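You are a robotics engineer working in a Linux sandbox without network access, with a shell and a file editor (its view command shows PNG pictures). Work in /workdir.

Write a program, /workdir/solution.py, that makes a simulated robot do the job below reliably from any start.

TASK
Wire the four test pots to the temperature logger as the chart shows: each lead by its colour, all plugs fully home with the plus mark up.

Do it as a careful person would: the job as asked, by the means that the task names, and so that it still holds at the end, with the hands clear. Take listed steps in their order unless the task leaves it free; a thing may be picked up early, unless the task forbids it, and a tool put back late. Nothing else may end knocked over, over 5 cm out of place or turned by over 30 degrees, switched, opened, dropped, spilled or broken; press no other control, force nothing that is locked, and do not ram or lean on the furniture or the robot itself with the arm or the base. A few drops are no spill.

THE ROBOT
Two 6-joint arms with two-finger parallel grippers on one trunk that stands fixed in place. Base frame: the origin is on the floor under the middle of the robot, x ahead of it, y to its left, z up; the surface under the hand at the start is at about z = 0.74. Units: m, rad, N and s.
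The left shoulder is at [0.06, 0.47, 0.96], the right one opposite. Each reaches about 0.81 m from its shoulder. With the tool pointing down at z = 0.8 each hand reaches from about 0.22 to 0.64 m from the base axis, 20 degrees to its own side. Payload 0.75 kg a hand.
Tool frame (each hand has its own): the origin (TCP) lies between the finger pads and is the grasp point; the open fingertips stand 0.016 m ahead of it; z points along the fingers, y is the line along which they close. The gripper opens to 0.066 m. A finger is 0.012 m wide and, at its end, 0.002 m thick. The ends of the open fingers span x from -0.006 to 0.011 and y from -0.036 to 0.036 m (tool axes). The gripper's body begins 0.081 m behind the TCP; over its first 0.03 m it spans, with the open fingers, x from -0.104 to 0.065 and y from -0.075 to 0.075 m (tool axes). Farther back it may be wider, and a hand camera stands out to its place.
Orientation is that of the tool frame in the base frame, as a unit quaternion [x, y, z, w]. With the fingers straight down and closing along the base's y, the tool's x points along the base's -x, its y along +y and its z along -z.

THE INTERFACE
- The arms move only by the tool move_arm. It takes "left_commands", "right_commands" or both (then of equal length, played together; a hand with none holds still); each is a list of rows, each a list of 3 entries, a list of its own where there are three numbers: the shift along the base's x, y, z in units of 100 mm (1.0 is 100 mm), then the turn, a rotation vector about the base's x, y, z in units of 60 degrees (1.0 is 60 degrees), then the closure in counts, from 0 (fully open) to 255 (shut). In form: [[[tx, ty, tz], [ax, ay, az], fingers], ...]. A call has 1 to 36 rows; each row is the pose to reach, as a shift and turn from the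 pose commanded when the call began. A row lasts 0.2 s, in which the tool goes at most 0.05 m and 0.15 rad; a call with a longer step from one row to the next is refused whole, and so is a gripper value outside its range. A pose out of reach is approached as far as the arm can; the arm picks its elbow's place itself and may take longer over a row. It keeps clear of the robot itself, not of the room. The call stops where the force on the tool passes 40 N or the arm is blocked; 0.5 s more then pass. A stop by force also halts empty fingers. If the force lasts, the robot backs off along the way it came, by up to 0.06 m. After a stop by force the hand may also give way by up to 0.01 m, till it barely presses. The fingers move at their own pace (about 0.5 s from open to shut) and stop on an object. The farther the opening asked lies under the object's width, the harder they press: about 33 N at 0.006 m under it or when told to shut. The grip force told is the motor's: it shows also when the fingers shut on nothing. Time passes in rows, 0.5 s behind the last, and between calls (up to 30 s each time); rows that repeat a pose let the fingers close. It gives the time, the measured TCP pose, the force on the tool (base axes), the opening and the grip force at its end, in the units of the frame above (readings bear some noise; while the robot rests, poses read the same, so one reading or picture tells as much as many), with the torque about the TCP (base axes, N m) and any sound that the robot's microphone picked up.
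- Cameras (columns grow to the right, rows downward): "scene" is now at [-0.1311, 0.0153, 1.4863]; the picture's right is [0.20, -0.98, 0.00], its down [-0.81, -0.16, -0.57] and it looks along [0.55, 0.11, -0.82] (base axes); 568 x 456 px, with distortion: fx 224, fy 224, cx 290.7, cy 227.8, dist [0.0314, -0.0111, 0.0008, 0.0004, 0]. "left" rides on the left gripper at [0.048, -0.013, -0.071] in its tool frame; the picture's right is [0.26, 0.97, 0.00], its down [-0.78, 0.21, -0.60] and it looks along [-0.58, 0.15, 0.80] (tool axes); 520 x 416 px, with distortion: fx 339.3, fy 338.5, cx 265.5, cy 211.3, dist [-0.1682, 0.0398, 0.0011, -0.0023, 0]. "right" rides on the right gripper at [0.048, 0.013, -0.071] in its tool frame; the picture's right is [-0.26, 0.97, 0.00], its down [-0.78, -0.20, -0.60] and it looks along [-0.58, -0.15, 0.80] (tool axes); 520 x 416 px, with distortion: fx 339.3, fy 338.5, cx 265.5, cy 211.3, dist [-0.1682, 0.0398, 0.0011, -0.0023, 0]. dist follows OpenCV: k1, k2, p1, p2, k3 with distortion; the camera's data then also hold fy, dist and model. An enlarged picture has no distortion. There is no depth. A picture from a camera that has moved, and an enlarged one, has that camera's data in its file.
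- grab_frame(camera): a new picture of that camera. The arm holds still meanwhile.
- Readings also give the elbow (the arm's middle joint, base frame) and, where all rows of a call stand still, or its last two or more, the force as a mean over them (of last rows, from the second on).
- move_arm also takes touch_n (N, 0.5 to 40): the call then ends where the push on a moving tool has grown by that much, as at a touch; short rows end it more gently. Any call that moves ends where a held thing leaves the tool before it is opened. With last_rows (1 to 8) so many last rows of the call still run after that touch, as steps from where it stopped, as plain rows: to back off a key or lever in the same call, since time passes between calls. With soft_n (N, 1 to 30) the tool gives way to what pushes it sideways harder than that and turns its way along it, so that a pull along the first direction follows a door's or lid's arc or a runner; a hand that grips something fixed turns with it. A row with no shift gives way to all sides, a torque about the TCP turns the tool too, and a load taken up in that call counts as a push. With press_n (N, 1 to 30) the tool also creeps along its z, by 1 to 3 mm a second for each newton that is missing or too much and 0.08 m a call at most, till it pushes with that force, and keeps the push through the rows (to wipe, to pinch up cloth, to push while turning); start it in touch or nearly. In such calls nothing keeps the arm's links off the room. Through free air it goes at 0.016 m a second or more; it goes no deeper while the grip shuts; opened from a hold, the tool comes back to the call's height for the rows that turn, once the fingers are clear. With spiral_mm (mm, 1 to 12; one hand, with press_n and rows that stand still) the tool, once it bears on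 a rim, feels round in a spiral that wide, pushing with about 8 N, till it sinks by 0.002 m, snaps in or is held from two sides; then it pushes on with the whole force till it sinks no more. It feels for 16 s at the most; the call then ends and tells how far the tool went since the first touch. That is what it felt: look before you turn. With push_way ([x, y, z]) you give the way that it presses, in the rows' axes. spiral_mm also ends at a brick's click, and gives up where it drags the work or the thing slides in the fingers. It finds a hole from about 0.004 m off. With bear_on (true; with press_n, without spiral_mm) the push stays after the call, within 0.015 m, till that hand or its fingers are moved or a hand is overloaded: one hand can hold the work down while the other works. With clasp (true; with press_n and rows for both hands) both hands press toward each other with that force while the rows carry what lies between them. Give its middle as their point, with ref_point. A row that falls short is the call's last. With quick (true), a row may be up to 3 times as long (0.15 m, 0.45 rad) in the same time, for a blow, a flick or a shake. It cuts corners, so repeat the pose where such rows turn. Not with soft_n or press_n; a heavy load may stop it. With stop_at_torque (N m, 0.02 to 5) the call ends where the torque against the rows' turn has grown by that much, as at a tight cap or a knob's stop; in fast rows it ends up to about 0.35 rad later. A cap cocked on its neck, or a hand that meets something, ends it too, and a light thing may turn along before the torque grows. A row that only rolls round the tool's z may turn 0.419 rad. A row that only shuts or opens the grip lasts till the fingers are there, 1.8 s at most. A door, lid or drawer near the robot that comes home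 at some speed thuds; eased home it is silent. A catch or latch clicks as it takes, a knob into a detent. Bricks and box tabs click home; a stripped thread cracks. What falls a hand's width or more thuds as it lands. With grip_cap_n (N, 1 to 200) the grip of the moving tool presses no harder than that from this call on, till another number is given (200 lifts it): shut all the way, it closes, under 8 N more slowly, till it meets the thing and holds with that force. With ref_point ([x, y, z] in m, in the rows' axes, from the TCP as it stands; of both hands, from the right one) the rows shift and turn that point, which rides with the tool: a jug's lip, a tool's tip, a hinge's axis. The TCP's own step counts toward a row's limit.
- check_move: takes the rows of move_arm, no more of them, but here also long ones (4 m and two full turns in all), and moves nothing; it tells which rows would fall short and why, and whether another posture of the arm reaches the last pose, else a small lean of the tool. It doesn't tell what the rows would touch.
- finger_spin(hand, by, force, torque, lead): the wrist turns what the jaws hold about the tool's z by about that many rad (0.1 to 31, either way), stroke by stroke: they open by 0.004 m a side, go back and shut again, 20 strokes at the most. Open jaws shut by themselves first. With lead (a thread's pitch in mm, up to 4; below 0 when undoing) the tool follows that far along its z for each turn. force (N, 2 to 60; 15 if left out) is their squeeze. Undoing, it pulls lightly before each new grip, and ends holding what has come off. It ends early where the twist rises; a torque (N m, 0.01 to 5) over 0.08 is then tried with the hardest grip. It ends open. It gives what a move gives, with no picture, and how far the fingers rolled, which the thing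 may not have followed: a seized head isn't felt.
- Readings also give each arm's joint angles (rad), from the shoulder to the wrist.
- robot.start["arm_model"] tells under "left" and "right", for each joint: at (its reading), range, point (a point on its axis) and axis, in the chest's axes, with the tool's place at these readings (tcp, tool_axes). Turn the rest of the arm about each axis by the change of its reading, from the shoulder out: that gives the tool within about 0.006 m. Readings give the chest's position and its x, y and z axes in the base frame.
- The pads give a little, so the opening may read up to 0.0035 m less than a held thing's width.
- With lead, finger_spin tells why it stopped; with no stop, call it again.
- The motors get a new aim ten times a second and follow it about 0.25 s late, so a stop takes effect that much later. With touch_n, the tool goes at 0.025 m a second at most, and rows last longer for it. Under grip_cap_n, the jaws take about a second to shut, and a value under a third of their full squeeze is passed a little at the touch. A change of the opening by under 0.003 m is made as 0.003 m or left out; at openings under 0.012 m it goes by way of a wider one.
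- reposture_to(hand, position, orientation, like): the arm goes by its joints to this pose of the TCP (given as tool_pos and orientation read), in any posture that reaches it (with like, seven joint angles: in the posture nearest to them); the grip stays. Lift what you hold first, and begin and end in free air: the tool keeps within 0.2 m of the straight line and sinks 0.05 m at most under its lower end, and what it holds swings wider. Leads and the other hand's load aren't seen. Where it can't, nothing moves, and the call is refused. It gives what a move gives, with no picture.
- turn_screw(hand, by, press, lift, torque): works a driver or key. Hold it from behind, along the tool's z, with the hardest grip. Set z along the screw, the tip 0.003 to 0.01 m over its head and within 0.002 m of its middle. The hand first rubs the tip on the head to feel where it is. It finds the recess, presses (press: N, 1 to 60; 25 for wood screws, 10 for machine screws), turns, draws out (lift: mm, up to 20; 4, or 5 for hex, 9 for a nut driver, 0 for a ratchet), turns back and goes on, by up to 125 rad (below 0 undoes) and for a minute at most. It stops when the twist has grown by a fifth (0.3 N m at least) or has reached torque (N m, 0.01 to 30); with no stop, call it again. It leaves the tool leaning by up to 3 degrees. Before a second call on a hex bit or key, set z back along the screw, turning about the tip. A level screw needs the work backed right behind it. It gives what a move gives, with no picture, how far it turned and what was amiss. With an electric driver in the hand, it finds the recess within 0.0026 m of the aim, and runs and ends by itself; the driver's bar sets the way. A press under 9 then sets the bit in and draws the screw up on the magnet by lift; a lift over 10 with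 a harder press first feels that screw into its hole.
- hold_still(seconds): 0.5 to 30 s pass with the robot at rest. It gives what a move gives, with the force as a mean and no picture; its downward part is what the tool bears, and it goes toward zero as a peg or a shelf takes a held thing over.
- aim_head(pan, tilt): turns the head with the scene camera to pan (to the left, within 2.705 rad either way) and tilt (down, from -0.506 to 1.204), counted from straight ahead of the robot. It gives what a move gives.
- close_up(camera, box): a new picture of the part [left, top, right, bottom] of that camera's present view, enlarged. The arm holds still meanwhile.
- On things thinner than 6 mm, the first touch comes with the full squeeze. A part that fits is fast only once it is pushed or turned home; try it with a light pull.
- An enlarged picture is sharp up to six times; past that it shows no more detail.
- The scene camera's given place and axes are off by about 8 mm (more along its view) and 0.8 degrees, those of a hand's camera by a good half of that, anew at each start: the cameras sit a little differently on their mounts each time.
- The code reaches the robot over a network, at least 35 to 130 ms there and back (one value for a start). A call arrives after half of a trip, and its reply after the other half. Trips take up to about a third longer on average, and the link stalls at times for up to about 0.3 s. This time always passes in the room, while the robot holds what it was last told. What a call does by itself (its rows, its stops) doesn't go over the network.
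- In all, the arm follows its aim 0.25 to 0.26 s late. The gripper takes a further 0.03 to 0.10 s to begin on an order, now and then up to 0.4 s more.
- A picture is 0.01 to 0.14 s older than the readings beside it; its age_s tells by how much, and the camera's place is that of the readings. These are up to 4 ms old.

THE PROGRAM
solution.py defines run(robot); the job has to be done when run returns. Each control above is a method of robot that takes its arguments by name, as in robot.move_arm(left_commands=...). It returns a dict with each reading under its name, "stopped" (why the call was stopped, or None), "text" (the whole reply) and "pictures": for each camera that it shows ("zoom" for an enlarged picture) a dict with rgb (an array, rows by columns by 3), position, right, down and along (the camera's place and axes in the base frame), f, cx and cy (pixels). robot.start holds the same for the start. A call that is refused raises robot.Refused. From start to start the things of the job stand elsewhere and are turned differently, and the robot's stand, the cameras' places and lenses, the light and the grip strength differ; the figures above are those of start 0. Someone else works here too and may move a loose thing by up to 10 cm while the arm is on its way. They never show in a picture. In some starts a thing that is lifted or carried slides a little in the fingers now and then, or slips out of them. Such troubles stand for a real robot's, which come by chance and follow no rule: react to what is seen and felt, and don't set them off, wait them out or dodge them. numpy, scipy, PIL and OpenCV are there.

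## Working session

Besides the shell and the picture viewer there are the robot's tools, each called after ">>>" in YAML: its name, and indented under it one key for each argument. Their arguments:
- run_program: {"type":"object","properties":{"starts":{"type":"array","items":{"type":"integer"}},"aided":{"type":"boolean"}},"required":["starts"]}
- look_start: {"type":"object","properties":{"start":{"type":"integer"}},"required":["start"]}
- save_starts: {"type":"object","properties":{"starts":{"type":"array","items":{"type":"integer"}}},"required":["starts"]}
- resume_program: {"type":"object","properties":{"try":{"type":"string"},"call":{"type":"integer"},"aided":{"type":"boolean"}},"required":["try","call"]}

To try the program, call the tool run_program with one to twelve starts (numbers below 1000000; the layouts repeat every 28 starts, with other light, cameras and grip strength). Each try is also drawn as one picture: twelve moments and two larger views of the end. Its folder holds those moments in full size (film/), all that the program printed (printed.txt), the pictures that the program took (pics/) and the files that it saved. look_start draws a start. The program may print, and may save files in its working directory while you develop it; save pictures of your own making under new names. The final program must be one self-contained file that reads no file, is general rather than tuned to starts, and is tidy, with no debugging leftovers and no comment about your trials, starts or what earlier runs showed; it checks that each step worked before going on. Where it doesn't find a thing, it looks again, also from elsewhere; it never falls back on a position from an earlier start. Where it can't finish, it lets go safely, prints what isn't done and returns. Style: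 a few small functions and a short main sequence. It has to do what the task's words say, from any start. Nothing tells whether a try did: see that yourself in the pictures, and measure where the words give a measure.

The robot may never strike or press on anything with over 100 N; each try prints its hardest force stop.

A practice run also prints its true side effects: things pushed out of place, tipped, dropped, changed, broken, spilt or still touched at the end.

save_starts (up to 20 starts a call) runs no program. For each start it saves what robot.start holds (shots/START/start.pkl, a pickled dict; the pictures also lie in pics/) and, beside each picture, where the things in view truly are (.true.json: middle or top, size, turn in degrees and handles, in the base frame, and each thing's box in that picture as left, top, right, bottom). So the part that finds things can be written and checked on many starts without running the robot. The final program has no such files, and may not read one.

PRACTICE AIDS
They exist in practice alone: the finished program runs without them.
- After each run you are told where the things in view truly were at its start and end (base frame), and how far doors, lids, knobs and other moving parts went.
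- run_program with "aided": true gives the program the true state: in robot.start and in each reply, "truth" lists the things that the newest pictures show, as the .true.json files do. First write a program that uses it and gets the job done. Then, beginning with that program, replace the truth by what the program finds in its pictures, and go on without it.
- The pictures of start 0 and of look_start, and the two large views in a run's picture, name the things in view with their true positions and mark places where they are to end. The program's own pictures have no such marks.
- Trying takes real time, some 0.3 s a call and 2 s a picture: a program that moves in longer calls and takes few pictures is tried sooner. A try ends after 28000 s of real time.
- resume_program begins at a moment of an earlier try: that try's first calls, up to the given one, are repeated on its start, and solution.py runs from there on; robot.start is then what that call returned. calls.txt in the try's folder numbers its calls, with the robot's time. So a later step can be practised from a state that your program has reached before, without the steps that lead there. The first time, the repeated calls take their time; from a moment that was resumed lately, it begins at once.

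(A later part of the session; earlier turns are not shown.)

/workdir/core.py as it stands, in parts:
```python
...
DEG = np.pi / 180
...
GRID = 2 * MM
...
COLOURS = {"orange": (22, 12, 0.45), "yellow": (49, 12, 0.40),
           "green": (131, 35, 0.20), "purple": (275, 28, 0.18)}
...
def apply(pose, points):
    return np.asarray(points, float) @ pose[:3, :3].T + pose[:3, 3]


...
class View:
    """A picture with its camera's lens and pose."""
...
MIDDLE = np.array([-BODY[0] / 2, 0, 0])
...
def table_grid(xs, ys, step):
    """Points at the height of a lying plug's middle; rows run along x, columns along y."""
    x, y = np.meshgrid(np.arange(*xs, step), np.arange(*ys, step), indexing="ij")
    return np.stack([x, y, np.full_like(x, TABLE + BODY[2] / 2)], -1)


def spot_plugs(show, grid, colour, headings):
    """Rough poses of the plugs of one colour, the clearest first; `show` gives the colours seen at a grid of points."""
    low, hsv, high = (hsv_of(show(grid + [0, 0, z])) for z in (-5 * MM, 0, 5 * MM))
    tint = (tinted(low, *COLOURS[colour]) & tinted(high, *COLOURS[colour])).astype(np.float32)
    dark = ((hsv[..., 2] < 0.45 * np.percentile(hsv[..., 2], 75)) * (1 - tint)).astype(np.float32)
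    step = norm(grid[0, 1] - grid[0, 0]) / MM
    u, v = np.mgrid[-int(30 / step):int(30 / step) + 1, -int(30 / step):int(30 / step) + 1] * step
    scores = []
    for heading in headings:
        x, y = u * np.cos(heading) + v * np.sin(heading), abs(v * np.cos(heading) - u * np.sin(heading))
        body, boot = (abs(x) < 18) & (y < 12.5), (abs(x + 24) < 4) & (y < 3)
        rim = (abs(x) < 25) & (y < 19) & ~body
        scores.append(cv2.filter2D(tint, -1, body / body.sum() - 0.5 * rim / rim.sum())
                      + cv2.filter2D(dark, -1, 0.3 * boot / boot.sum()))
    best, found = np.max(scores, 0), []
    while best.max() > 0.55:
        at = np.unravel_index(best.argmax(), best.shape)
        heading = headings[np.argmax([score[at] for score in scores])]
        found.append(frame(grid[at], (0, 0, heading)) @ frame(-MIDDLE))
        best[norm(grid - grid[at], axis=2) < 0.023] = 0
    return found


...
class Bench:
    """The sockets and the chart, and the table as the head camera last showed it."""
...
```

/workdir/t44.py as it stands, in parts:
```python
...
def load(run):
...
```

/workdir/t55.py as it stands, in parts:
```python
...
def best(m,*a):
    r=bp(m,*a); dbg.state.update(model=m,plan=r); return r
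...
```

```bash
cd /workdir && sed -n 980,1410p core.py
```

```text
def depth(arm, socket):
    return (inv(socket) @ arm.pose @ arm.held)[0, 3]


def feed_in(arm, socket):
    """Feeds the pins into the holes in small steps, each of which steers against the error that the last one left."""
    stalls = 0
    for _ in range(16):
        x, y, z = (inv(socket) @ arm.pose @ arm.held)[:3, 3]
        if x > -0.0115 or stalls > 2:
            break
        arm.nudge(socket[:3, :3] @ (1.5 * MM, -0.6 * y, -0.6 * z))
        stalls += x > -0.0155 and depth(arm, socket) < x + 0.6 * MM


def press_home(arm, socket):
    """Pushes straight on, harder and harder as long as the pins have entered; tells whether the plug snapped in."""
    start = depth(arm, socket)
    for force in np.arange(3.5, 32, 3.5):
        if start < MM - PIN or force > 12 and depth(arm, socket) < start + 1.2 * MM:
            break
        with contextlib.suppress(Setback):
            arm.push(socket @ frame((depth(arm, socket) + MM, 0, 0)), force)
        if "snap" in arm.heard:
            return True
    return False


def draw_out(arm, socket):
    """Pulls the pins straight out of the holes."""
    for force in np.arange(1, 24, 2):
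        if depth(arm, socket) > -0.016:
            arm.push(socket @ frame((depth(arm, socket) - 2 * MM, 0, 0)), -force)
    arm.glide(arm.joints)


def plug_in(arm, bench, colour, name):
    """Brings the held plug before its socket, lines it up and presses it home."""
    guess = arm.shift @ bench.sockets[name]
    stand = guess @ frame((-STAND_OFF, arm.mount[1, 3], -0.004))
    carry(arm, stand, arm.shift @ bench.row)

    def look_from(aside):
        if aside.any():
            arm.move(stand @ frame(aside) @ inv(arm.held))
        return sight_socket(arm, colour, name, guess)

    socket = first_to_work(look_from, np.array([(0, 0, 0), (0, 0, -12), (0, 15, -12), (0, -15, -12)]) * MM)
    stands, doubt = (0.06, 0.04, 0.029, 0.022), 2
    for y, z in AIMS:
        try:
            socket = line_up(arm, colour, socket, stands, doubt)
            feed_in(arm, socket @ frame((0, y, z)))
            touch = depth(arm, socket)
            if press_home(arm, socket):
                return
            if depth(arm, socket) < touch + 1.2 * MM:
                socket, doubt = socket @ frame((touch + PIN - 0.3 * MM, 0, 0)), 0.1
            stands = (0.042, 0.03, 0.023)
        finally:
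            if "snap" not in arm.heard and arm.gap > 0.02:
                draw_out(arm, socket)
    raise Setback(f"the {colour} plug did not go into {name}")


def let_go(arm):
    """Takes all load off the hand, opens it and draws it up and away."""
    arm.held = None
    arm.glide(arm.joints)
    arm.open_to(max(0.04, arm.gap))
    back = 0.04 * (arm.pose[0, 3] > 0.38)
    arm.move(frame((-back / 8, 0, 0.025)) @ arm.pose, frame((-back, 0, 0.07)) @ arm.pose)
    arm.grip = 0
    arm.park()


# ---------------------------------------------------------------- leads

class Lead:
    """A lead's sockets and plugs from left to right.

    Its ends are `home` when they are done, `loose` when they can be taken, and `stuck` when they are part way in.
    """

    def __init__(self, bench, colour):
        self.colour = colour
        self.names = sorted(bench.chart[colour], key=ROW.get, reverse=True)
        self.goals = [bench.sockets[name] for name in self.names]
        self.home, self.failures = set(), np.zeros((2, 2, len(TILTS)))

    def find(self, bench):
        """Looks up both plugs on the bench and follows the lead between them; tells whether they are there."""
        held = [end for end in (0, 1) if bench.holds(self.names[end], self.colour)]
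        self.home &= set(held)
        plugs = bench.loose(self.colour, 2 - len(self.home))
        self.stuck = [end for end in held if end not in self.home][:2 - len(self.home) - len(plugs)]
        lying = [end for end in (0, 1) if end not in self.home and end not in self.stuck]
        plugs = dict(zip(lying, plugs))
        self.ends = [plugs.get(end, self.goals[end] @ frame((-0.006 * (end in self.stuck), 0, 0))) for end in (0, 1)]
        self.loose = self.stuck + lying if len(plugs) == len(lying) else []
        self.cells = bench.trace(self.colour, self.ends)
        if len(plugs) == 2 and cv2.contourArea(self.cells.astype(np.float32), True) < 0:
            self.ends, self.cells = self.ends[::-1], self.cells[::-1]
        cells = self.cells[np.linspace(TAIL / GRID, len(self.cells) - 1 - TAIL / GRID, 2 * len(LOOP)).astype(int)]
        whole = len(self.cells) * GRID > 0.25 or bench.hidden[tuple(cells.T)].any()
        self.line = bench.grid[tuple(cells.T)][:, :2] if whole else None
        return len(plugs) == len(lying)

    def meets(self, other, where):
        """The places along this lead and the other, from 0 to 1, at which they meet within a part of the map."""
        meeting = (norm(self.cells[:, None] - other.cells, axis=2) < 2.5) & where[tuple(self.cells.T)][:, None]
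        return np.argwhere(meeting) / [len(self.cells), len(other.cells)]


def courses(plugs):
    """For pairs of plugs, as (x, y, heading), the lead between them, bent as little as may be from its loop at rest."""
    share = (np.arange(len(LOOP)) + 0.5) / len(LOOP)
    give = np.minimum.outer(share, share) - np.outer(share, share)
    tails = along(plugs, [-TAIL])[:, :, 0]
    headings = rest = LOOP + plugs[..., 2] @ [1 - share, share]
    for _ in range(10):
        steps = -LEAD / len(LOOP) * np.stack([np.cos(headings), np.sin(headings)], -1)
        slopes = steps[..., ::-1] * [-1, 1]
        miss = tails[:, 1] - tails[:, 0] - steps.sum(1) + (slopes * (headings - rest)[..., None]).sum(1)
        pull = np.linalg.solve(slopes.swapaxes(1, 2) @ give @ slopes + 1e-6 * np.eye(2), miss[..., None])
        headings = (headings + rest + (give @ slopes @ pull)[..., 0]) / 2
    return tails[:, :1] + np.cumsum(np.repeat(steps / 2, 2, 1), 1)


def along(plugs, xs):
    """Points on the axes of plugs that are given as (x, y, heading)."""
    return plugs[..., None, :2] + np.stack([np.cos(plugs[..., 2:]) * xs, np.sin(plugs[..., 2:]) * xs], -1)


class Shapes:
    """The ways in which a lead may lie between two of some places, and how these bear on each other.

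    touch[shape, shape]: whether they overlap.  room[shape, place]: how far the shape keeps from a plug there.
    side[shape, place]: whether the shape has a strand to the left (1) and to the right (2) of the place.
    """

    def __init__(self, plugs, lines, places):
        bodies, body = along(plugs, [0.002, -0.012, -0.026, -0.04]), [0.004, 0.011, 0.011, 0.002]
        self.points = points = (np.hstack([bodies[:, 0], lines, bodies[:, 1, ::-1]]) @ [1, 1j]).astype(np.complex64)
        widths = np.r_[body, np.zeros(lines.shape[1]), body[::-1]].astype(np.float32)
        grips = (along(places, [-0.028, -0.014, 0]) @ [1, 1j]).astype(np.complex64)
        self.room = np.transpose([np.min([(abs(points - at) - widths).min(1) for at in grip], 0) for grip in grips])
        self.touch, self.side = np.zeros((len(plugs),) * 2, bool), np.zeros(self.room.shape, np.uint8)
        ends, middles = along(plugs, [-0.014])[:, :, 0], grips[:, 1]
        for x in np.arange(0.15, 0.6, 0.015):
            strip = np.where(abs(points.real - x) < 0.0075, points.imag, np.nan)
            left, right = np.fmax.reduce(strip, 1), np.fmin.reduce(strip, 1)
            self.touch |= (left[:, None] > right) & (right[:, None] < left)
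            here = abs(middles.real - x) < 0.0076
            aside = np.c_[left, right, np.where(ends[..., 0] < x, ends[..., 1], np.nan)][..., None] - middles.imag[here]
            self.side[:, here] = (aside > 0).any(1) + 2 * (aside < 0).any(1)

    def crossings(self, shape):
        """How often each shape crosses this one."""
        def parts(start, end, one, other):
            way = (end - start).conj()
            return ((way * (one - start)).imag > 0) != ((way * (other - start)).imag > 0)

        pieces = self.points[:, :-1], self.points[:, 1:]
        return sum((parts(*piece, *pieces) & parts(*pieces, *piece)).sum(1)
                   for piece in itertools.pairwise(self.points[shape]))


def across(side, other_side):
    """Whether a strand of a lead runs between places on these sides of it."""
    return (side != other_side) & (side | other_side == 3)


# ---------------------------------------------------------------- planning

class Model:
    """Foresees what moves cost. A state tells at which places each lead's plugs are, and which lead lies under which.

    The places are the sockets (0 to 7), where the plugs are now (8 to 15), and the spots on the table.
    `strains` tells for each place how awkward it is to hold a plug there, as it is and at each of the TURNS.
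    """

    def __init__(self, leads, poses, strains, lifters):
        places = np.array([(*pose[:2, 3], yaw(pose)) for pose in poses])
        self.start = np.arange(8).reshape(4, 2) + [[8 * (end in lead.loose) for end in (0, 1)] for lead in leads]
        self.lifters, self.xs, self.loose = lifters, places[:, 0], np.arange(len(places)) >= 8
        zones = (places[16:, 1] + 0.45) // 0.08 * 2 + (places[16:, 0] > 0.335)
        self.kinds = np.r_[[0] * 8, [1] * 8, 2 + zones].astype(int)
        self.apart, leftward = norm(places[:, None, :2] - places[:, :2], axis=2), places[:, None, 1] - places[:, 1]
        allowed = self.allowed_pairs(leftward)
        stretch = (np.maximum(self.apart - 0.22, 0) / 0.13) ** 2 * (self.loose[:, None] | self.loose)
        self.stretch = np.where(allowed, stretch, np.inf)
        turned = np.digitize(self.apart, TURNING_SPANS) * np.where(leftward > 0, 1, -1) * self.loose[:, None]
        turned[self.start, self.start[:, ::-1]] = 0
        self.lay_out(leads, places, allowed, np.where(turned, np.r_[0, TURNS][turned], places[:, 2:]))
        strain = (strains[:, :, None] + strains[:, 0]).min((3, 4))[np.arange(len(places))[:, None], turned]
        self.effort = np.where(strain < 25, 1 + strain / 8 + self.apart[:, None] / 2, np.inf)
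        self.effort[:8] = self.effort[..., 8:16] = np.inf
        self.ahead = np.array([self.costs_ahead(index) for index in range(len(leads))])

    def allowed_pairs(self, leftward):
        """At which two places a lead's left and right plug may be."""
        both_loose = self.loose[:, None] & self.loose
        allowed = (self.apart > 0.055) & (self.apart < SPAN) & (leftward > 0.025 + 0.03 * both_loose)
        allowed[1:16:2] = allowed[:, 0:16:2] = False
        allowed[tuple(self.start.T)] = allowed[range(0, 8, 2), range(1, 8, 2)] = True
        return allowed

    def lay_out(self, leads, places, allowed, headings):
        """Works out a lead's shape for each allowed pair of places; those seen on the table are taken as they are."""
        pairs = np.argwhere(allowed)
        self.shape = np.cumsum(allowed).reshape(allowed.shape) - 1
        plugs = np.dstack([places[pairs, :2], headings[pairs, pairs[:, ::-1]]])
        lines = courses(plugs)
        for lead, pair in zip(leads, self.start):
            if lead.line is not None:
                lines[self.shape[tuple(pair)]] = lead.line
        self.shapes = Shapes(plugs, lines, places)
        self.now = self.shape[tuple(self.start.T)]
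        self.crosses_once = [self.shapes.crossings(shape) == 1 for shape in self.now]
        self.crowding = (np.maximum(0.045 - self.shapes.room, 0) / 0.016) ** 2 * self.loose

    def costs_ahead(self, index):
        """For each pair of places, what it would cost to wire a lead from there if it were alone."""
        costs = np.full(self.apart.shape, np.inf)
        costs[2 * index, 2 * index + 1] = 0
        for _ in range(8):
            onward = costs + self.stretch
            costs = np.min([costs, (self.effort + onward.T).min(2), (self.effort + onward).min(2).T], 0)
        if np.isinf(costs[tuple(self.start[index])]):
            costs[:], costs[tuple(self.start[index])] = np.inf, 0
        return costs

    def options(self, at, lead, end):
        """The states and places for which taking a lead's end there is no great detour."""
        onward = np.swapaxes(self.ahead[lead] + self.stretch, 1, end)[at[:, lead, 1 - end]]
        now = self.ahead[lead, at[:, lead, 0], at[:, lead, 1], None]
        return np.nonzero(self.effort[at[:, lead, end], at[:, lead, 1 - end]] + onward < now + 4)

    def move(self, at, under, lead, end, to):
        """For many states at once: the cost of taking a lead's end to a place, and the states that follow."""
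        was, partner = at[:, lead, end], at[:, lead, 1 - end]
        before, side = self.shape[at[..., 0], at[..., 1]], self.shapes.side
        at, under = at.copy(), under.copy()
        at[:, lead, end] = to
        pair = tuple(at[:, lead].T)
        shape, cost = self.shape[pair], self.effort[was, partner, to] + self.stretch[pair]
        back = np.maximum(self.xs[was] - np.minimum(self.xs[to], self.xs[0] - STAND_OFF), 0)
        for other in (other for other in range(4) if other != lead):
            theirs, plugs = before[:, other], at[:, other].T
            below, above, touch = under[:, lead, other], under[:, other, lead], self.shapes.touch[shape, theirs]
            passes = across(side[theirs, was], side[theirs, to])
            sweeps = (across(side[before[:, lead], plugs], side[shape, plugs]) & self.loose[plugs]).any(0)
            parts = self.lifters[was, other] & (theirs == self.now[other]) & self.crosses_once[other][shape]
            unhooks = below & above & parts
            hooks = below & (passes | sweeps) & ~unhooks
            linked = hooks | below & above & ~unhooks
            at_stake = 0.4 + self.loose[plugs].any(0) + self.loose[partner]
            nears, leaves = self.crowding[shape, plugs], self.crowding[before[:, lead], plugs]
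            shove = np.clip(back + SAFE_FROM_EDGE - self.xs[plugs], 0, back)
            cost += self.crowding[theirs, was] + self.crowding[theirs, to] + 0.4 * sweeps + unhooks * nears.sum(0)
            cost += (0.6 * nears + 20 * shove * (nears + leaves + sweeps)).sum(0)
            cost += at_stake * (6 * hooks + 4 * (linked & ~touch) + below * (0.3 + 6 * self.apart[was, to]))
            under[:, lead, other], under[:, other, lead] = below & (touch | linked | unhooks), linked | touch & ~below
        return cost, at, under


def best_of_each(groups, scores, count):
    """The indices of the `count` lowest scores in each group."""
    order = np.lexsort((scores, groups))
    return order[np.arange(len(order)) - np.searchsorted(groups[order], groups[order]) < count]


def shortlist(model, cost, at, under, bound, width=300, margin=12):
    """The indices of the most promising states at each stage of the work, no two of them alike."""
    ahead = model.ahead[range(4), at[..., 0], at[..., 1]]
    hindrance = under * (ahead[:, :, None] > 0) * (1.5 + 2 * (ahead[:, None] == 0) + 4 * under.swapaxes(1, 2))
    guess = cost + ahead.sum(1) + hindrance.sum((1, 2))
    stages = np.ceil(ahead.sum(1) / 1.2).astype(int)
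    leading = np.full(stages.max(initial=0) + 1, bound)
    np.minimum.at(leading, stages, guess + margin)
    keep = np.flatnonzero(guess < np.minimum.accumulate(leading)[stages])
    kinds = np.c_[model.kinds[at[keep]].reshape(-1, 8), under[keep].reshape(-1, 16)]
    keep = keep[best_of_each(kinds @ 2 ** np.r_[0:40:5, 40:56], guess[keep], 1)]
    return keep[best_of_each(stages[keep], guess[keep], width)]


def best_plan(model, under, used):
    """The cheapest series of moves as rows of (lead, end, place), by a beam search; `used` weighs on repeats."""
    cost, at, under, plans = np.zeros(1), model.start[None], under[None], np.zeros((1, 0, 3), int)
    best, least = [], np.inf
    while len(at) and plans.shape[1] < 26:
        options = []
        for lead, end in itertools.product(range(4), (0, 1)):
            states, to = model.options(at, lead, end)
            more, *after = model.move(at[states], under[states], lead, end, to)
            after = cost[states] + more + 2 * used[lead, end, to], *after
            keep = shortlist(model, *after, least)
            moves = np.outer(to[keep], (0, 0, 1)) + (lead, end, 0)
            options.append([values[keep] for values in after] + [np.hstack([plans[states[keep]], moves[:, None]])])
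        options = [np.concatenate(values) for values in zip(*options)]
        keep = shortlist(model, *options[:3], least)
        cost, at, under, plans = (values[keep] for values in options)
        if len(at) and (at[0] < 8).all():
            best, least = plans[0], cost[0]
    return best


class Planner:
    """Chooses the moves, so that no lead is hooked round another or laid onto a loose plug."""

    def __init__(self, arms, bench, leads):
        self.arms, self.bench, self.leads = arms, bench, leads
        widths = np.array([ROW[lead.names[0]] - ROW[lead.names[1]] for lead in self.leads])
        self.under = widths[:, None] < widths - 0.05
        self.spots = [frame((x, y + 0.02 * (line % 2), TABLE + BODY[2] / 2)) for y in np.arange(-0.44, 0.56, 0.04)
                      for line, x in enumerate(np.arange(bench.row[0, 3] - 0.08, 0.28, -0.045))]
        self.spot_strains = [self.strains(spot) for spot in self.spots]
        self.used = np.zeros((4, 2, 16 + len(self.spots)))

    def survey(self):
        for gaze in GAZES:
            self.bench.survey(gaze)
            if all([lead.find(self.bench) for lead in self.leads]):
                break

    def strains(self, plug):
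        """For a plug as it is and at each of the TURNS, and for each arm and tilt: how awkward it is to hold it."""
        at_socket = plug[2, 3] > TABLE + SOCKET_HEIGHT / 2
        poses = [plug] + [frame(apply(plug, MIDDLE), (0, 0, turn)) @ frame(-MIDDLE) for turn in TURNS]
        strains = [[[arm.strain(arm.shift @ tool) + self.bench.clash(tool) / MM for tool in tools] for arm in self.arms]
                   for tools in ([pose @ grasp(tilt) for tilt in TILTS] for pose in poses)]
        return np.where(at_socket & (abs(TILTS / DEG - 29) > 8), np.inf, strains + ((TILTS / DEG - 26) / 12) ** 2)

    def layers(self):
        """Notes which lead lies under which; gives for each place the leads from which a plug there can be unhooked."""
        bench, lifters = self.bench, np.zeros((16 + len(self.spots), 4), bool)
        for (a, lead), (b, other) in itertools.permutations(enumerate(self.leads), 2):
            lower = lead.meets(other, (bench.tints[other.colour] > 0.7) & ~bench.hidden)
            upper = other.meets(lead, (bench.tints[lead.colour] > 0.7) & ~bench.hidden)[:, ::-1]
            self.under[a, b] = len(lower) or self.under[a, b] and len(lead.meets(other, bench.hidden))
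            outer_lower, outer_upper = (abs(places - 0.5).sum(1) for places in (lower, upper))
            if len(upper) and outer_upper.max() > outer_lower.max(initial=0) - 0.03:
                lifters[8 + 2 * a + (upper[outer_upper.argmax(), 0] > 0.5), b] = True
        return lifters

    def next_move(self):
        """The first move of the best plan, or None if there is nothing more that can be done."""
        poses = [pose for lead in self.leads for pose in lead.goals]
        poses += [pose for lead in self.leads for pose in lead.ends]
        strains = np.array([self.strains(pose) for pose in poses] + self.spot_strains)
        failures = np.vstack([lead.failures for lead in self.leads])
        strains[8:16, 0] += 2 * failures + 2 * failures.sum(2, keepdims=True) + failures.sum((1, 2), keepdims=True)
        model = Model(self.leads, poses + self.spots, strains, self.layers())
        plan = best_plan(model, self.under, self.used)
        if len(plan) == 0 or failures.sum() > 8:
            return None
        index, end, to = plan[0]
        was = model.start[index, end]
        self.used[index, end, to] += to > 7
        side, tilt = np.unravel_index((strains[was, 0] + strains[to, 0]).argmin(), failures.shape[1:])
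        room = np.delete(model.shapes.room[model.now, was], index).min()
        hemmed_in = room < 0.024 or model.apart[tuple(model.start[index])] < 0.035
        under = model.move(model.start[None], self.under[None], index, end, np.array([to]))[2][0]
        return Move(self.leads[index], end, self.spots[to - 16] if to > 7 else None, side, tilt, hemmed_in, under)


# ---------------------------------------------------------------- the job

def move_plug(arm, bench, move):
    """Takes one end of a lead to a spot on the table or, without one, into its socket."""
    lead, end = move.lead, move.end
    pick(arm, arm.shift @ lead.ends[end], lead.colour, TILTS[move.tilt], move.hemmed_in)
    if end in lead.stuck:
        draw_out(arm, arm.pose @ arm.held)
    if move.spot is None:
        plug_in(arm, bench, lead.colour, lead.names[end])
        lead.home.add(end)
    else:
        put_down(arm, arm.shift @ move.spot, arm.shift @ bench.row)


def size_up(robot, arms):
    """Finds the sockets, reads the chart and relates both arms to them."""
    for arm in arms:
        arm.calibrate()
        arm.park()
    bench = first_to_work(lambda gaze: Bench(robot, gaze), GAZES)
    for arm in arms:
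        first_to_work(lambda back: get_bearings(arm, bench, back), (0.125, 0.15, 0.11))
        arm.park()
    return bench


def wire_up(arms, bench, leads):
    """Makes one move after the other, and looks at the table again after each."""
    planner = Planner(arms, bench, leads)
    planner.survey()
    for move in itertools.islice(iter(planner.next_move, None), MOST_MOVES):
        arm = arms[move.side]
        try:
            move_plug(arm, bench, move)
            move.lead.failures[:], planner.under = 0, move.under
        except Setback as setback:
            print(f"trying again: {setback}")
            move.lead.failures[move.end, move.side, move.tilt] += 1
            set_aside(arm, bench)
        first_to_work(let_go, 3 * [arm])
        planner.survey()


def run(robot):
    arms, bench, leads = [Arm(robot, side) for side in ("left", "right")], None, []
    try:
        bench = size_up(robot, arms)
        leads = [Lead(bench, colour) for colour in bench.chart]
        wire_up(arms, bench, leads)
    except Exception as trouble:
        print(f"broken off: {trouble}")
        for arm in arms:
                set_aside(arm, bench)
                let_go(arm)
    still_open = sorted(set(ROW) - {lead.names[end] for lead in leads for end in lead.home})
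    print(f"not done: no plug is home in {', '.join(still_open)}" if still_open else "all eight plugs are home")
```

```bash
cd /workdir && grep -n -E "unclear|MOVE|pick|SETBACK|Setback|!!" runs/042_start392/log.txt | cut -c1-170 | tail -75; cat t60.py
```

```text
181:#389  pick left green 22 tip 1.8
182:#391 sight_plug FAILED the green plug's outline is unclear
183:#391 pick FAILED the green plug's outline is unclear
185:#398 MOVE green pot 2 from [361. 209.] 30 to socket
186:#398  pick left green 30 tip 1.8
187:#400 sight_plug FAILED the green plug's outline is unclear
188:#400 pick FAILED the green plug's outline is unclear
190:#407 MOVE green pot 2 from [361. 209.] 30 to socket
191:#407  pick left green 33 tip 1.8
192:#409 sight_plug FAILED the green plug's outline is unclear
193:#409 pick FAILED the green plug's outline is unclear
195:#416 MOVE green pot 2 from [361. 209.] 30 to socket
196:#416  pick left green 36 tip 1.8
197:#418 sight_plug FAILED the green plug's outline is unclear
198:#418 pick FAILED the green plug's outline is unclear
200:#425 MOVE green pot 2 from [361. 209.] 30 to socket
201:#425  pick left green 26 tip 1.8
202:#427 sight_plug FAILED the green plug's outline is unclear
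203:#427 pick FAILED the green plug's outline is unclear
205:#434 MOVE green pot 2 from [361. 209.] 30 to socket
206:#434  pick left green 22 tip 1.8
207:#436 sight_plug FAILED the green plug's outline is unclear
208:#436 pick FAILED the green plug's outline is unclear
210:#443 MOVE green pot 2 from [361. 209.] 30 to socket
211:#443  pick left green 30 tip 1.8
212:#445 sight_plug FAILED the green plug's outline is unclear
213:#445 pick FAILED the green plug's outline is unclear
215:#452 MOVE green pot 2 from [361. 209.] 30 to [363. 240.]
216:#452  pick left green 18 tip 1.8
226:#478 MOVE green pot 2 from [369. 263.] 40 to socket
227:#478  pick left green 26 tip 1.8
228:#480 sight_plug FAILED the green plug's outline is unclear
229:#480 pick FAILED the green plug's outline is unclear
231:#487 MOVE green pot 2 from [369. 263.] 40 to socket
232:#487  pick left green 22 tip 1.8
233:#489 sight_plug FAILED the green plug's outline is unclear
234:#489 pick FAILED the green plug's outline is unclear
236:#496 MOVE green pot 2 from [369. 263.] 40 to socket
237:#496  pick left green 30 tip 1.8
238:#498 sight_plug FAILED the green plug's outline is unclear
239:#498 pick FAILED the green plug's outline is unclear
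241:#505 MOVE green pot 2 from [369. 263.] 40 to socket
242:#505  pick left green 33 tip 1.8
243:#507 sight_plug FAILED the green plug's outline is unclear
244:#507 pick FAILED the green plug's outline is unclear
246:#514 MOVE green pot 2 from [369. 263.] 40 to socket
247:#514  pick left green 36 tip 1.8
248:#516 sight_plug FAILED the green plug's outline is unclear
249:#516 pick FAILED the green plug's outline is unclear
251:#523 MOVE green pot 2 from [369. 263.] 40 to socket
252:#523  pick left green 26 tip 1.8
253:#525 sight_plug FAILED the green plug's outline is unclear
254:#525 pick FAILED the green plug's outline is unclear
256:#532 MOVE green pot 2 from [369. 263.] 40 to socket
257:#532  pick left green 22 tip 1.8
258:#534 sight_plug FAILED the green plug's outline is unclear
259:#534 pick FAILED the green plug's outline is unclear
261:#541 MOVE green pot 2 from [369. 263.] 40 to socket
262:#541  pick left green 30 tip 1.8
263:#543 sight_plug FAILED the green plug's outline is unclear
264:#543 pick FAILED the green plug's outline is unclear
266:#550 MOVE green pot 2 from [369. 263.] 40 to [318. 220.]
267:#550  pick left green 18 tip 1.8
277:#578 MOVE green pot 2 from [325. 249.] 50 to socket
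278:#578  pick left green 22 tip 1.8
299:#623 MOVE orange pot 3 from [378. 444.] 20 to [318. 220.]
300:#623  pick left orange 26 tip 1.8
310:#649 MOVE orange CH 4 from [347. 531.] 60 to [318. 300.]
311:#649  pick left orange 26 tip 1.8
321:#672 MOVE orange pot 3 from [313. 215.] -30 to [363. -40.]
322:#672  pick left orange 13 tip 1.8
332:#697 MOVE orange CH 4 from [297. 301.] 80 to socket
333:#697  pick left orange 36 tip 1.8
352:#741 MOVE orange pot 3 from [359. -53.] -30 to socket
353:#741  pick right orange 26 tip 1.8
import sys,rec,cv2,mont,glob
ims=[]
for a in sys.argv[1:]:
    run,ns=a.split(':'); R=rec.load(run)
    for n in ns.split(','):
        f=glob.glob(f'runs/{run}/ov/{int(n):03d}plug*.jpg')
        ims.append(f[0] if f else R[int(n)][2]['pictures']['zoom']['rgb'][::-1,::-1,::-1].copy())
mont.mont(ims,'v/a.png',4,0.75)
```

```bash
cd /workdir && python t60.py 042_start392:391,400,409,454,480,489,552,580 ; cat t52.py; cat rec.py; cat dbg.py | head -150
```

```text
import sys,glob,pickle,cv2,numpy as np,core
from core import *
np.set_printoptions(precision=1,suppress=True,linewidth=200)
def items(kind):
    for f in sorted(glob.glob('fits/*.pkl')):
        for n,k,v,a,r,cur in pickle.load(open(f,'rb')):
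            if n!=kind: continue
            w=View.__new__(View); w.__dict__.update(v); w.rgb=cv2.imdecode(v['rgb'],1); w.clear=cv2.imdecode(v['clear'],0)
            yield f[5:-4],k,w,a,r,cur
if __name__=='__main__':
  kind=sys.argv[1]; D=[]; ch=[]
  for run,k,w,a,r,cur in items(kind):
    try: q=getattr(core,kind)(w,*a)
    except Setback: q=None
    if kind=='fit_plug':
        if (r and r[1])!=(q and q[1]): print(run,k,'plus',r and r[1],q and q[1])
        r,q=r and r[0],q and q[0]
    if r is None or q is None:
        if r is not q: ch.append(f"{run[-3:]}#{k}:{'gain' if r is None else 'LOSS'}")
        continue
    d=offset(np.eye(4),inv(r)@q)*[1000,1000,1000,57,57,57]; D.append(d)
    if abs(d[:3]).max()>(0.6 if kind=='fit_holes' else 0.8): print(run,k,d)
  print(*ch); D=np.array(D); print(len(D),np.percentile(abs(D),[50,90,99],axis=0).round(2).tolist())
"""development only: records every call and reply; replays them"""
import pickle, numpy as np, cv2, time
class Rec:
    def __init__(s,robot):
        s._r=robot; s.start=robot.start; s.Refused=robot.Refused; s.f=open('rec.pkl','wb'); s._dump(('start',{},robot.start)); s.n=0; s.truth=robot.start.get('truth')
    def _dump(s,e):
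        r=dict(e[2]); r['pictures']={k:{**v,'rgb':cv2.imencode('.png',v['rgb'])[1]} for k,v in r.get('pictures',{}).items()}
        pickle.dump((e[0],e[1],r),s.f); s.f.flush()
    def __getattr__(s,name):
        def call(**kw):
            r=getattr(s._r,name)(**kw); s.n+=1; s.last=r
            if r.get('truth'): s.truth=r['truth']
            s._dump((name,kw,r)); return r
        return call
def load(run):
    out=[]
    with open(f'/workdir/runs/{run}/rec.pkl','rb') as f:
        while True:
            try: e=pickle.load(f)
            except EOFError: break
            for v in e[2]['pictures'].values(): v['rgb']=cv2.imdecode(v['rgb'],1)
            out.append(e)
    return out
class Replay:
    class Refused(Exception): pass
    def __init__(s,run):
        s.log=load(run); s.start=s.log[0][2]; s.n=0; s.truth=s.start.get('truth')
    def __getattr__(s,name):
        def call(**kw):
            s.n+=1
            if s.n>=len(s.log): raise SystemExit('end of record')
            e=s.log[s.n]
            if e[0]!=name: raise SystemExit(f'diverged at {s.n}: {name} for {e[0]}')
            s.last=e[2]
            if e[2].get('truth'): s.truth=e[2]['truth']
            return e[2]
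        return call
"""development only: overlays and printing"""
import core, cv2, numpy as np, os, sys
from core import *
np.set_printoptions(precision=1,suppress=True,linewidth=200)
def show(T): v=offset(np.eye(4),T); return f'{v[:3]*1000} {v[3:]/DEG}'
OUT='ov'; count=[0]; LOG=[None]; ROBOT=[None]
def log(*a):
    if LOG[0] is None: LOG[0]=open('log.txt','w')
    print(f'#{ROBOT[0].n}',*a,file=LOG[0],flush=True)
def save(im,tag):
    os.makedirs(OUT,exist_ok=True); count[0]+=1
    cv2.imwrite(f'{OUT}/{ROBOT[0].n:03d}{tag}.jpg',im[::-1,::-1,::-1] if im.shape[1]<=520 else im[...,::-1],[1,90])
def P(p): return tuple(int(round(v*16)) for v in p)
def draw_plug(im,view,pose,col=(255,0,0)):
    pts=view.project(apply(pose,SHELL)); h=cv2.convexHull(np.round(pts*16).astype(np.int32))
    cv2.polylines(im,[h],True,col,1,cv2.LINE_AA,4)
    for m in (PLUS,MINUS,(PIN,0.0055,0),(PIN,-0.0055,0)): cv2.circle(im,P(view.project(apply(pose,m))),32,col,1,cv2.LINE_AA,4)
state={}; surveys=[]
import pickle
def unders(p,u): return ','.join(f'{p.leads[a].colour[0]}<{p.leads[b].colour[0]}' for a,b in np.argwhere(u))
def plan_text(p):
    s=state['model']; at,u=s.start[None],p.under[None]; o=[]; tot=0
    for l,e,to in state['plan']:
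        c,at,u=s.move(at,u,l,e,np.array([to])); q=p.spots[max(to-16,0)]; tot+=c[0]
        o.append(f"{p.leads[l].colour[0]}{'LR'[e]}>"+('*' if to<8 else f'{q[0,3]*100:.0f},{q[1,3]*100:.0f}')+(f'({c[0]:.1f})' if c[0]>3 else ''))
    return f'c{tot:.1f} '+' '.join(o)
def wrap(obj,name,after=None,before=None):
    if not hasattr(obj,name): return
    f=getattr(obj,name)
    def g(*a,**k):
        if before: before(*a,**k)
        try: r=f(*a,**k)
        except Setback as e:
            log(name,'FAILED',e); raise
        if after: after(r,*a,**k)
        return r
    setattr(obj,name,g)
def hook(robot):
    ROBOT[0]=robot; LOG[0]=None; surveys.clear()
    if state.get('hooked'): return
    state['hooked']=True
    f0,s0=core.fit_plug,core.find_socket
    def fit_plug(view,guess,colour,*a,**k):
        im=view.rgb.copy(); hand=im.shape[1]<=520
        try: r=f0(view,guess,colour,*a,**k)
        except Setback:
            draw_plug(im,view,guess,(0,0,255)); save(im,'plugfail'); raise
        if hand: draw_plug(im,view,r[0]); save(im,'plug'); state['plug']=(view,r[0])
        if not r[1]: log('  no plus')
        return r
    def find_socket(view,guess,socket,*a,**k):
        im=view.rgb.copy(); im[view.clear==0,2]//=2
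        def draw(p,col):
            for m in core.marks_of(socket): cv2.circle(im,P(view.project(apply(p,(0,m[0]*MM,m[1]*MM)))),32,col,1,cv2.LINE_AA,4)
        mine=state.get('plug',(None,))[0] is view
        try: r=s0(view,guess,socket,*a,**k)
        except Setback:
            if mine: log('   sock none','at',show(inv(guess)@state['plug'][1]))
            draw(guess,(0,0,255)); save(im,'sockfail'); raise
        if im.shape[1]<=520: log('   sock',r[1],show(inv(guess)@r[0]),*(['at',show(inv(r[0])@state['plug'][1])] if mine else []))
        draw(r[0],(255,0,0)); save(im,'sock'); return r
    core.fit_plug=fit_plug; core.find_socket=find_socket
    h0=core.fit_holes
    def fit_holes(view,guess,*a,**k):
        im=view.rgb.copy(); im[view.clear==0,2]//=2
        def draw(p,col):
            for y,z,area,_ in HOLES:
                t=np.linspace(0,6.28,9); r=np.sqrt(area/np.pi)
                for q in view.project(apply(p,np.c_[0*t,y+r*np.cos(t),r*np.sin(t)]*MM)): cv2.circle(im,P(q),8,col,1,cv2.LINE_AA,4)
        try: r=h0(view,guess,*a,**k)
        except Setback:
            log('   holes none','at',show(inv(guess)@state['plug'][1])); draw(guess,(0,0,255)); save(im,'holesfail'); raise
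        log('   holes',(inv(guess)@r)[:3,3]*1000,'at',show(inv(r)@state['plug'][1])); state['sock']=r
        draw(r,(255,0,0)); save(im,'holes'); return r
    core.fit_holes=fit_holes
    wrap(core,'get_bearings',lambda r,arm,*a: log('bearings',arm.side,(arm.shift[:3,3]*1000),'err',arm.error/DEG,'mount',(arm.mount-arm.given_mount)[:3,3]*1000))
    wrap(core,'read_chart',lambda r,*a: log('chart',r))
    wrap(core,'sight_plug',lambda r,arm,guess,*a: log('   plug',(inv(guess)@r)[:3,3]*1000,round(yaw(inv(guess)@r)/DEG),'q',arm.joints[2:5].round(2).tolist()))
    def b(arm,plug,colour,tilt,h): hold=state['hold']=grasp(tilt,HIGH_TIPS if h else LOW_TIPS); log(' pick',arm.side,colour,round(np.arctan2(hold[0,2],-hold[2,2])/DEG),'tip',round(apply(hold,FINGERTIP)[2]*1000+6.35,1))
    wrap(core,'pick',lambda r,arm,*a: log('  held',show(state['hold']@arm.held),'gap',arm.gap),b)
    def b(arm,bench,colour,name,*a): log(' plug_in',name)
    wrap(core,'plug_in',lambda r,*a: log(' HOME'),b)
    def a_(_,arm,r): state['s']=r; log('  entered',show(inv(r)@arm.pose@arm.held),arm.force,'held',show(state['hold']@arm.held),'q',arm.joints[2:5].round(2).tolist())
    wrap(core,'feed_in',a_)
    def b(arm,socket): state['s']=socket; log('  draw_out')
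    wrap(core,'draw_out',None,b)
    def a_(r,arm,*a):
        log('   push',round(float(a[1]),1),show(inv(state['s'])@arm.pose@arm.held),arm.force,arm.heard)
    wrap(core.Arm,'push',a_)
    def a_(r,arm,*a):
        if arm.heard and 'snap' not in arm.heard: log('  HEARD',arm.heard)
    wrap(core.Arm,'send',a_)
    wrap(core,'put_down',lambda r,arm,spot,*a: log('  put',show(inv(spot)@arm.pose@arm.held),arm.force))
    def a_(r,p,*a):
        if r:
            lead,end,spot=r[:3]
            log('PLAN',f'[{unders(p,p.under)}]',f'n{len(state["plan"])}',plan_text(p))
            log('MOVE',lead.colour,lead.names[end],'from',(lead.ends[end][:2,3]*1000).round(),round(yaw(lead.ends[end])/DEG),'to','socket' if spot is None else (spot[:2,3]*1000).round(),*(['STUCK'] if lead.stuck else []),*(['hemmed'] if r.hemmed_in else []))
        state.pop('model',None); draw_map(p.bench,p.leads,r); surveys.append((ROBOT[0].n,p.bench.row,[dict(t.__dict__) for t in p.bench.tiles])); pickle.dump(surveys,open('surveys.pkl','wb'))
    wrap(core.Planner,'next_move',a_)
    wrap(core,'best_plan',lambda r,m,*a: state.update(model=m,plan=r),lambda *a: state.pop('model',None))
    wrap(core.Arm,'reposture',lambda r,arm,aim: log('   REPOSTURE',arm.joints[2:].round(2).tolist(),offset(arm.forward(aim)[0],arm.pose)[:3]*1000,arm.stopped))
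    def a_(r,lead,*a):
        if not r: log('MISSING',lead.colour)
    wrap(core.Lead,'find',a_)
    def b(arm,t,*a): state['c']=(ROBOT[0].n,offset(arm.pose,t)[:3]*1000)
    wrap(core.Arm,'creep',lambda r,arm,t: log('   creep',ROBOT[0].n-state['c'][0],state['c'][1],offset(arm.pose,t)[:3]*1000,arm.force),b)
    wrap(core,'flanked',lambda r,*a: log('   flanked',r))
    wrap(core,'sight_held'); wrap(core,'sight_socket')
def draw_map(bench,leads,move=None):
    g=table_grid((0.2,0.6),(-0.5,0.6),1.4*MM)
    im=np.max([t.sample(g) for t in bench.tiles],0)[::-1,::-1].copy()
    px=lambda p: P(((g[0,-1,1]-p[1])/1.4/MM,(g[-1,0,0]-p[0])/1.4/MM))
    def box(T,col): cv2.polylines(im,[np.array([px(apply(T,(x,y,0))) for x,y in ((0,.0125),(.015,0),(0,-.0125),(-.034,-.0125),(-.034,.0125))])],True,col,1,cv2.LINE_AA,4)
    for l in leads:
        for e in l.loose: box(l.ends[e],(0,0,0))
    if move:
        l,e,spot=move[:3]; to=l.goals[e] if spot is None else spot
        box(to,(255,0,0)); cv2.line(im,px(l.ends[e][:3,3]),px(to[:3,3]),(255,0,0),1,cv2.LINE_AA,4)
    cv2.putText(im,str(ROBOT[0].n),(4,16),0,0.55,(255,0,0),1); save(im,'map')
```

View /workdir/v/a.png

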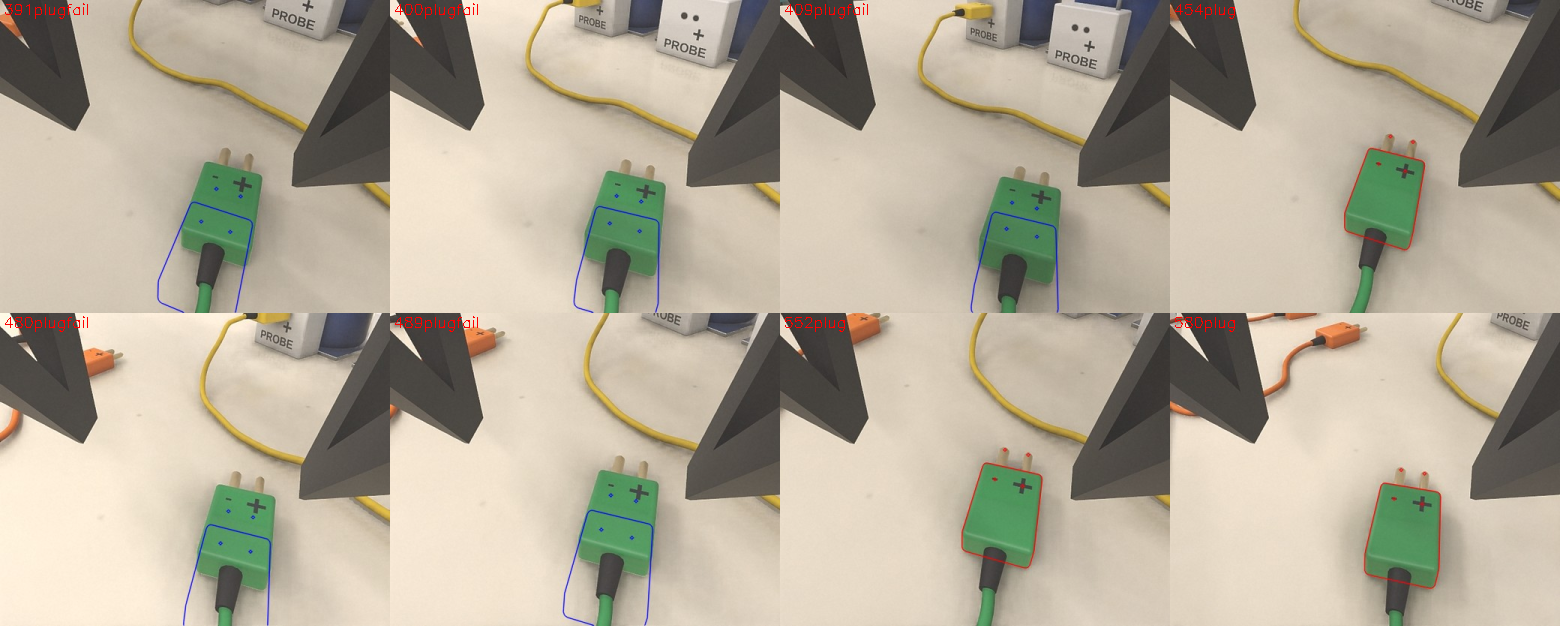

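```bash
cd /workdir && diff core_n.py core.py; grep -n -B8 -A10 "can't reach" runs/042_start410/log.txt | cut -c1-200
```

```text
862,864c862,864
<     near = [plug for plug in spot_plugs(view.sample, grid, colour, yaw(guess) + np.arange(-15, 16, 5) * DEG)
<             if norm(apply(plug, MIDDLE) - middle) < 0.025]
<     if not near:
---
>     plugs = spot_plugs(view.sample, grid, colour, yaw(guess) + np.arange(-15, 16, 5) * DEG)
>     misses = [norm(apply(plug, MIDDLE) - middle) for plug in plugs]
>     if min(misses, default=np.inf) > 0.04:
866c866
<     seen, plus = fit_plug(view, near[0], colour, (8, 8, 5, 2, 2, 6))
---
>     seen, plus = fit_plug(view, plugs[np.argmin(misses)], colour, (8, 8, 5, 2, 2, 6))
930c930,933
<     """Brings the held plug to a pose, low and behind the plugs that are already in; turns back if it snags."""
---
>     """Brings the held plug to a pose, low and behind the plugs that are already in; turns back if it snags.
> 
>     The way forward is made early, which keeps the trailing lead off the plugs that lie farther back.
>     """
934a938,940
>     way = offset(lift, over)
>     part = np.r_[max(way[0], 0), way[1:] * np.clip(way[0] / (abs(way[1]) + MM), 0, 1)]
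>     corner = frame(lift[:3, 3] + part[:3], part[3:]) @ frame(-lift[:3, 3]) @ lift
936c942
<         arm.move(*(pose @ inv(arm.held) for pose in (first, lift, over, goal)))
---
>         arm.move(*(pose @ inv(arm.held) for pose in (first, lift, corner, over, goal)))
225-#480  HOME
226-#487 PLAN [p<y,p<o] n3 c6.4 gL>37,16(3.4) gR>* gL>*
227-#487 MOVE green pot 2 from [323. -57.] 30 to [371. 160.]
228-#487  pick left green 13 tip 1.8
229-#489    plug [ 8.8 -3.1  0.7] 3 q [0.58, -0.23, 1.52]
230-#491    plug [-1.6 -0.7 -0.9] 0 q [0.6, -0.22, 1.46]
231-#494    plug [ 0.3  1.3 -0.4] 0 q [0.59, -0.23, 1.45]
232-#499    creep 4 [ 4.5 -5.8  7.6] [ 0.9 -3.6  6.7] [-5.8 11.6 -0.7]
233:#500    REPOSTURE [0.51, -0.22, 1.51, 1.8] [-2.3  6.1  1.9] can't reach its goal
234:#500 send FAILED the left arm can't reach its goal
235:#500 creep FAILED the left arm can't reach its goal
236:#500 pick FAILED the left arm can't reach its goal
237-#504    REPOSTURE [0.37, -0.22, 1.69, 1.75] [ -2.1   6.8 -32.5] None
238-#508 PLAN [p<y,p<o] n4 c6.6 gL>33,2 gR>33,-6 gL>* gR>*
239-#508 MOVE green pot 2 from [319. -55.] 30 to [326.  20.]
240-#508  pick right green 8 tip 1.8
241-#510    plug [ 8.5  0.8 -1.8] 6 q [1.7, -0.13, 0.81]
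242-#512    plug [-1.2 -0.4  0.3] 0 q [1.63, -0.08, 0.78]
243-#515    plug [-0.3  0.4  0.3] 0 q [1.64, -0.09, 0.75]
244-#517    creep 1 [-0.  -0.2 -2.4] [-0.4  0.3  0.6] [0.4 0.8 3.4]
245-#519    creep 2 [ -0.4   0.3 -11.4] [-0.1  0.1 -0.6] [0.4 1.9 3.5]
246-#521   held [-0.8 -0.6 -0. ] [-0.3 -0.7 -1.5] gap 0.0241
```

```bash
cd /workdir && python - <<'E'
import re
s=open('core.py').read()
old="""        best[norm(grid - grid[at], axis=2) < 0.023] = 0
"""
new="""        best[norm((apply(inv(found[-1]), grid) - MIDDLE) / [0.04, 0.023, 1], axis=2) < 1] = 0
"""
assert old in s
open('core.py','w').write(s.replace(old,new))
E
cat t48.py; cat t59.py | head -30; ls runs | tail -32 | tr '\n' ' '; cat stub.py
```

```text
# replay a run and compare the calls
import sys,rec,core,numpy as np,os,dbg
class Check(rec.Replay):
    worst=0
    def __getattr__(s,name):
        f=rec.Replay.__getattr__(s,name)
        def call(**kw):
            r=f(**kw); old=s.log[s.n][1]
            flat=lambda v: np.hstack([flat(x) for x in v]) if isinstance(v,(list,tuple)) else np.array([0. if isinstance(v,str) else float(v)])
            a,b=flat(list(kw.values())),flat(list(old.values()))
            d=abs(a-b).max() if len(a)==len(b) else 99
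            if d>(2 if name=="close_up" else 0.02): print('differs',s.n,name,round(d,4),flush=True); s.worst+=1
            if s.worst>5: raise SystemExit
            return r
        return call
R=Check(sys.argv[1]); os.makedirs('/tmp/rp',exist_ok=True); os.chdir('/tmp/rp'); dbg.hook(R); core.run(R); print('calls',R.n,len(R.log))
import glob,re,sys
N=0
for f in sorted(glob.glob('runs/0[234]*/log.txt')):
    run=f.split('/')[1]
    if run[:3] not in sys.argv[1].split(','): continue
    P=[(m[1],m[2],float(m[4]),m[5]) for m in re.finditer(r'#(\d+) PLAN \[(.*?)\] n(\d+) c([\d.inf]+) (\S+)',open(f).read())]
    N+=1; s=int(run.split('start')[1])
    j=[f'#{b[0]} {a[3]} {a[2]}->{b[2]} [{b[1]}]' for a,b in zip(P,P[1:]) if b[2]>a[2]+5]
    if j or len(P)>20: print(run,'L',s%28,'moves',len(P),*j[:2],sep=' | ')
print(N)
034_start391 035_start363 035_start364 035_start391 036_start363 036_start391 036_start419 036_start447 037_start447 038_start447 039_start363 040_start363 041_start394 041_start395 041_start396 041_start399 041_start401 041_start402 041_start404 041_start405 041_start409 041_start475 042_start392 042_start393 042_start403 042_start410 042_start416 042_start417 042_start418 042_start422 042_start437 042_start503 import sys; sys.path.insert(0,'/workdir')
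import core, dbg
from rec import Rec
def run(robot):
    robot=Rec(robot); dbg.hook(robot); core.run(robot)
```

```bash
cd /workdir && cat > t61.py <<'E'
# compare spot_plugs old/new on the surveys
import sys,glob,pickle,numpy as np,core,core_o
from core import *
n=0
for f in sorted(glob.glob('runs/04[12]_*/surveys.pkl')):
    S=pickle.load(open(f,'rb'))
    for k,row,tiles in S[::3]:
        b=Bench.__new__(Bench); b.row=row; b.tiles=[]
        for t in tiles:
            v=View.__new__(View); v.__dict__.update(t); b.tiles.append(v)
        b.grid=table_grid((0.18,row[0,3]+0.06),(-0.6,0.7),GRID)
        for c in COLOURS:
            H=np.arange(0,360,10)*DEG
            A=core.spot_plugs(b.show,b.grid,c,H); B=core_o.spot_plugs(b.show,b.grid,c,H); n+=1
            if len(A)!=len(B) or any(abs(p-q).max()>1e-6 for p,q in zip(A,B)):
                print(f[5:17],k,c,[(p[:2,3]*1000).round().tolist() for p in A],[(p[:2,3]*1000).round().tolist() for p in B],flush=True)
print(n)
E
time timeout 560 python t61.py | tail -30
```

```text
568
real	9m3.964s
user	8m13.293s
sys	0m12.545s
```

```bash
cd /workdir && time timeout 560 python t48.py 042_start392 | tail; tail -12 /tmp/rp/log.txt | cut -c1-160
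```

```text
differs 383 move_arm 99
#367   entered [-11.   -0.   -0.2] [0.  0.3 0.1] [-15.5  11.    6.6] held [ 0.3  0.6 -0.2] [0.2 1.4 0.8] q [1.54, -0.54, 0.63]
#368    push 3.5 [-10.    0.1  -0.2] [-0.1  0.2  0.1] [-10.6   3.7   3.4] 
#369    push 7.0 [-8.9 -0.2 -0.7] [-0.  -0.   0.2] [-14.7   4.    2.9] 
#370    push 10.5 [-6.4  0.3 -0.5] [ 0.1 -0.1 -0.5] [-20.    4.3   3.6] 
#371    push 14.0 [-5.6  0.2 -0.5] [ 0.3 -0.  -0.3] [-26.1   6.8   3.7] 
#372    push 17.5 [-4.5  0.4 -0.6] [ 0.3 -0.  -0.5] [-28.    3.5   4.2] 
#373    push 21.0 [ 0.4  0.7 -0.9] [ 0.  -0.4 -0.7] [-25.5   0.4  -0.5] snap
#373  HOME
#380 PLAN [y<g,p<y] n6 c9.3 gL>* oR>32,22 oL>32,30 oR>36,-4 oL>* oR>*
#380 MOVE green pot 2 from [361. 209.] 30 to socket
#380  pick left green 26 tip 1.8
#382    plug [  5.7 -12.    7.1] -3 q [2.0, -0.64, 0.85]
diverged at 384: close_up for move_arm

real	1m58.093s
user	1m46.473s
sys	0m3.447s
```

```bash
cd /workdir && cp core.py core_p.py && cp core.py solution.py && python -m pyflakes solution.py 2>/dev/null; awk 'length>120' solution.py | wc -l; grep -n -i -E "open\(|import dbg|pickle|start ?[0-9]|trial" solution.py
```

```text
0
```

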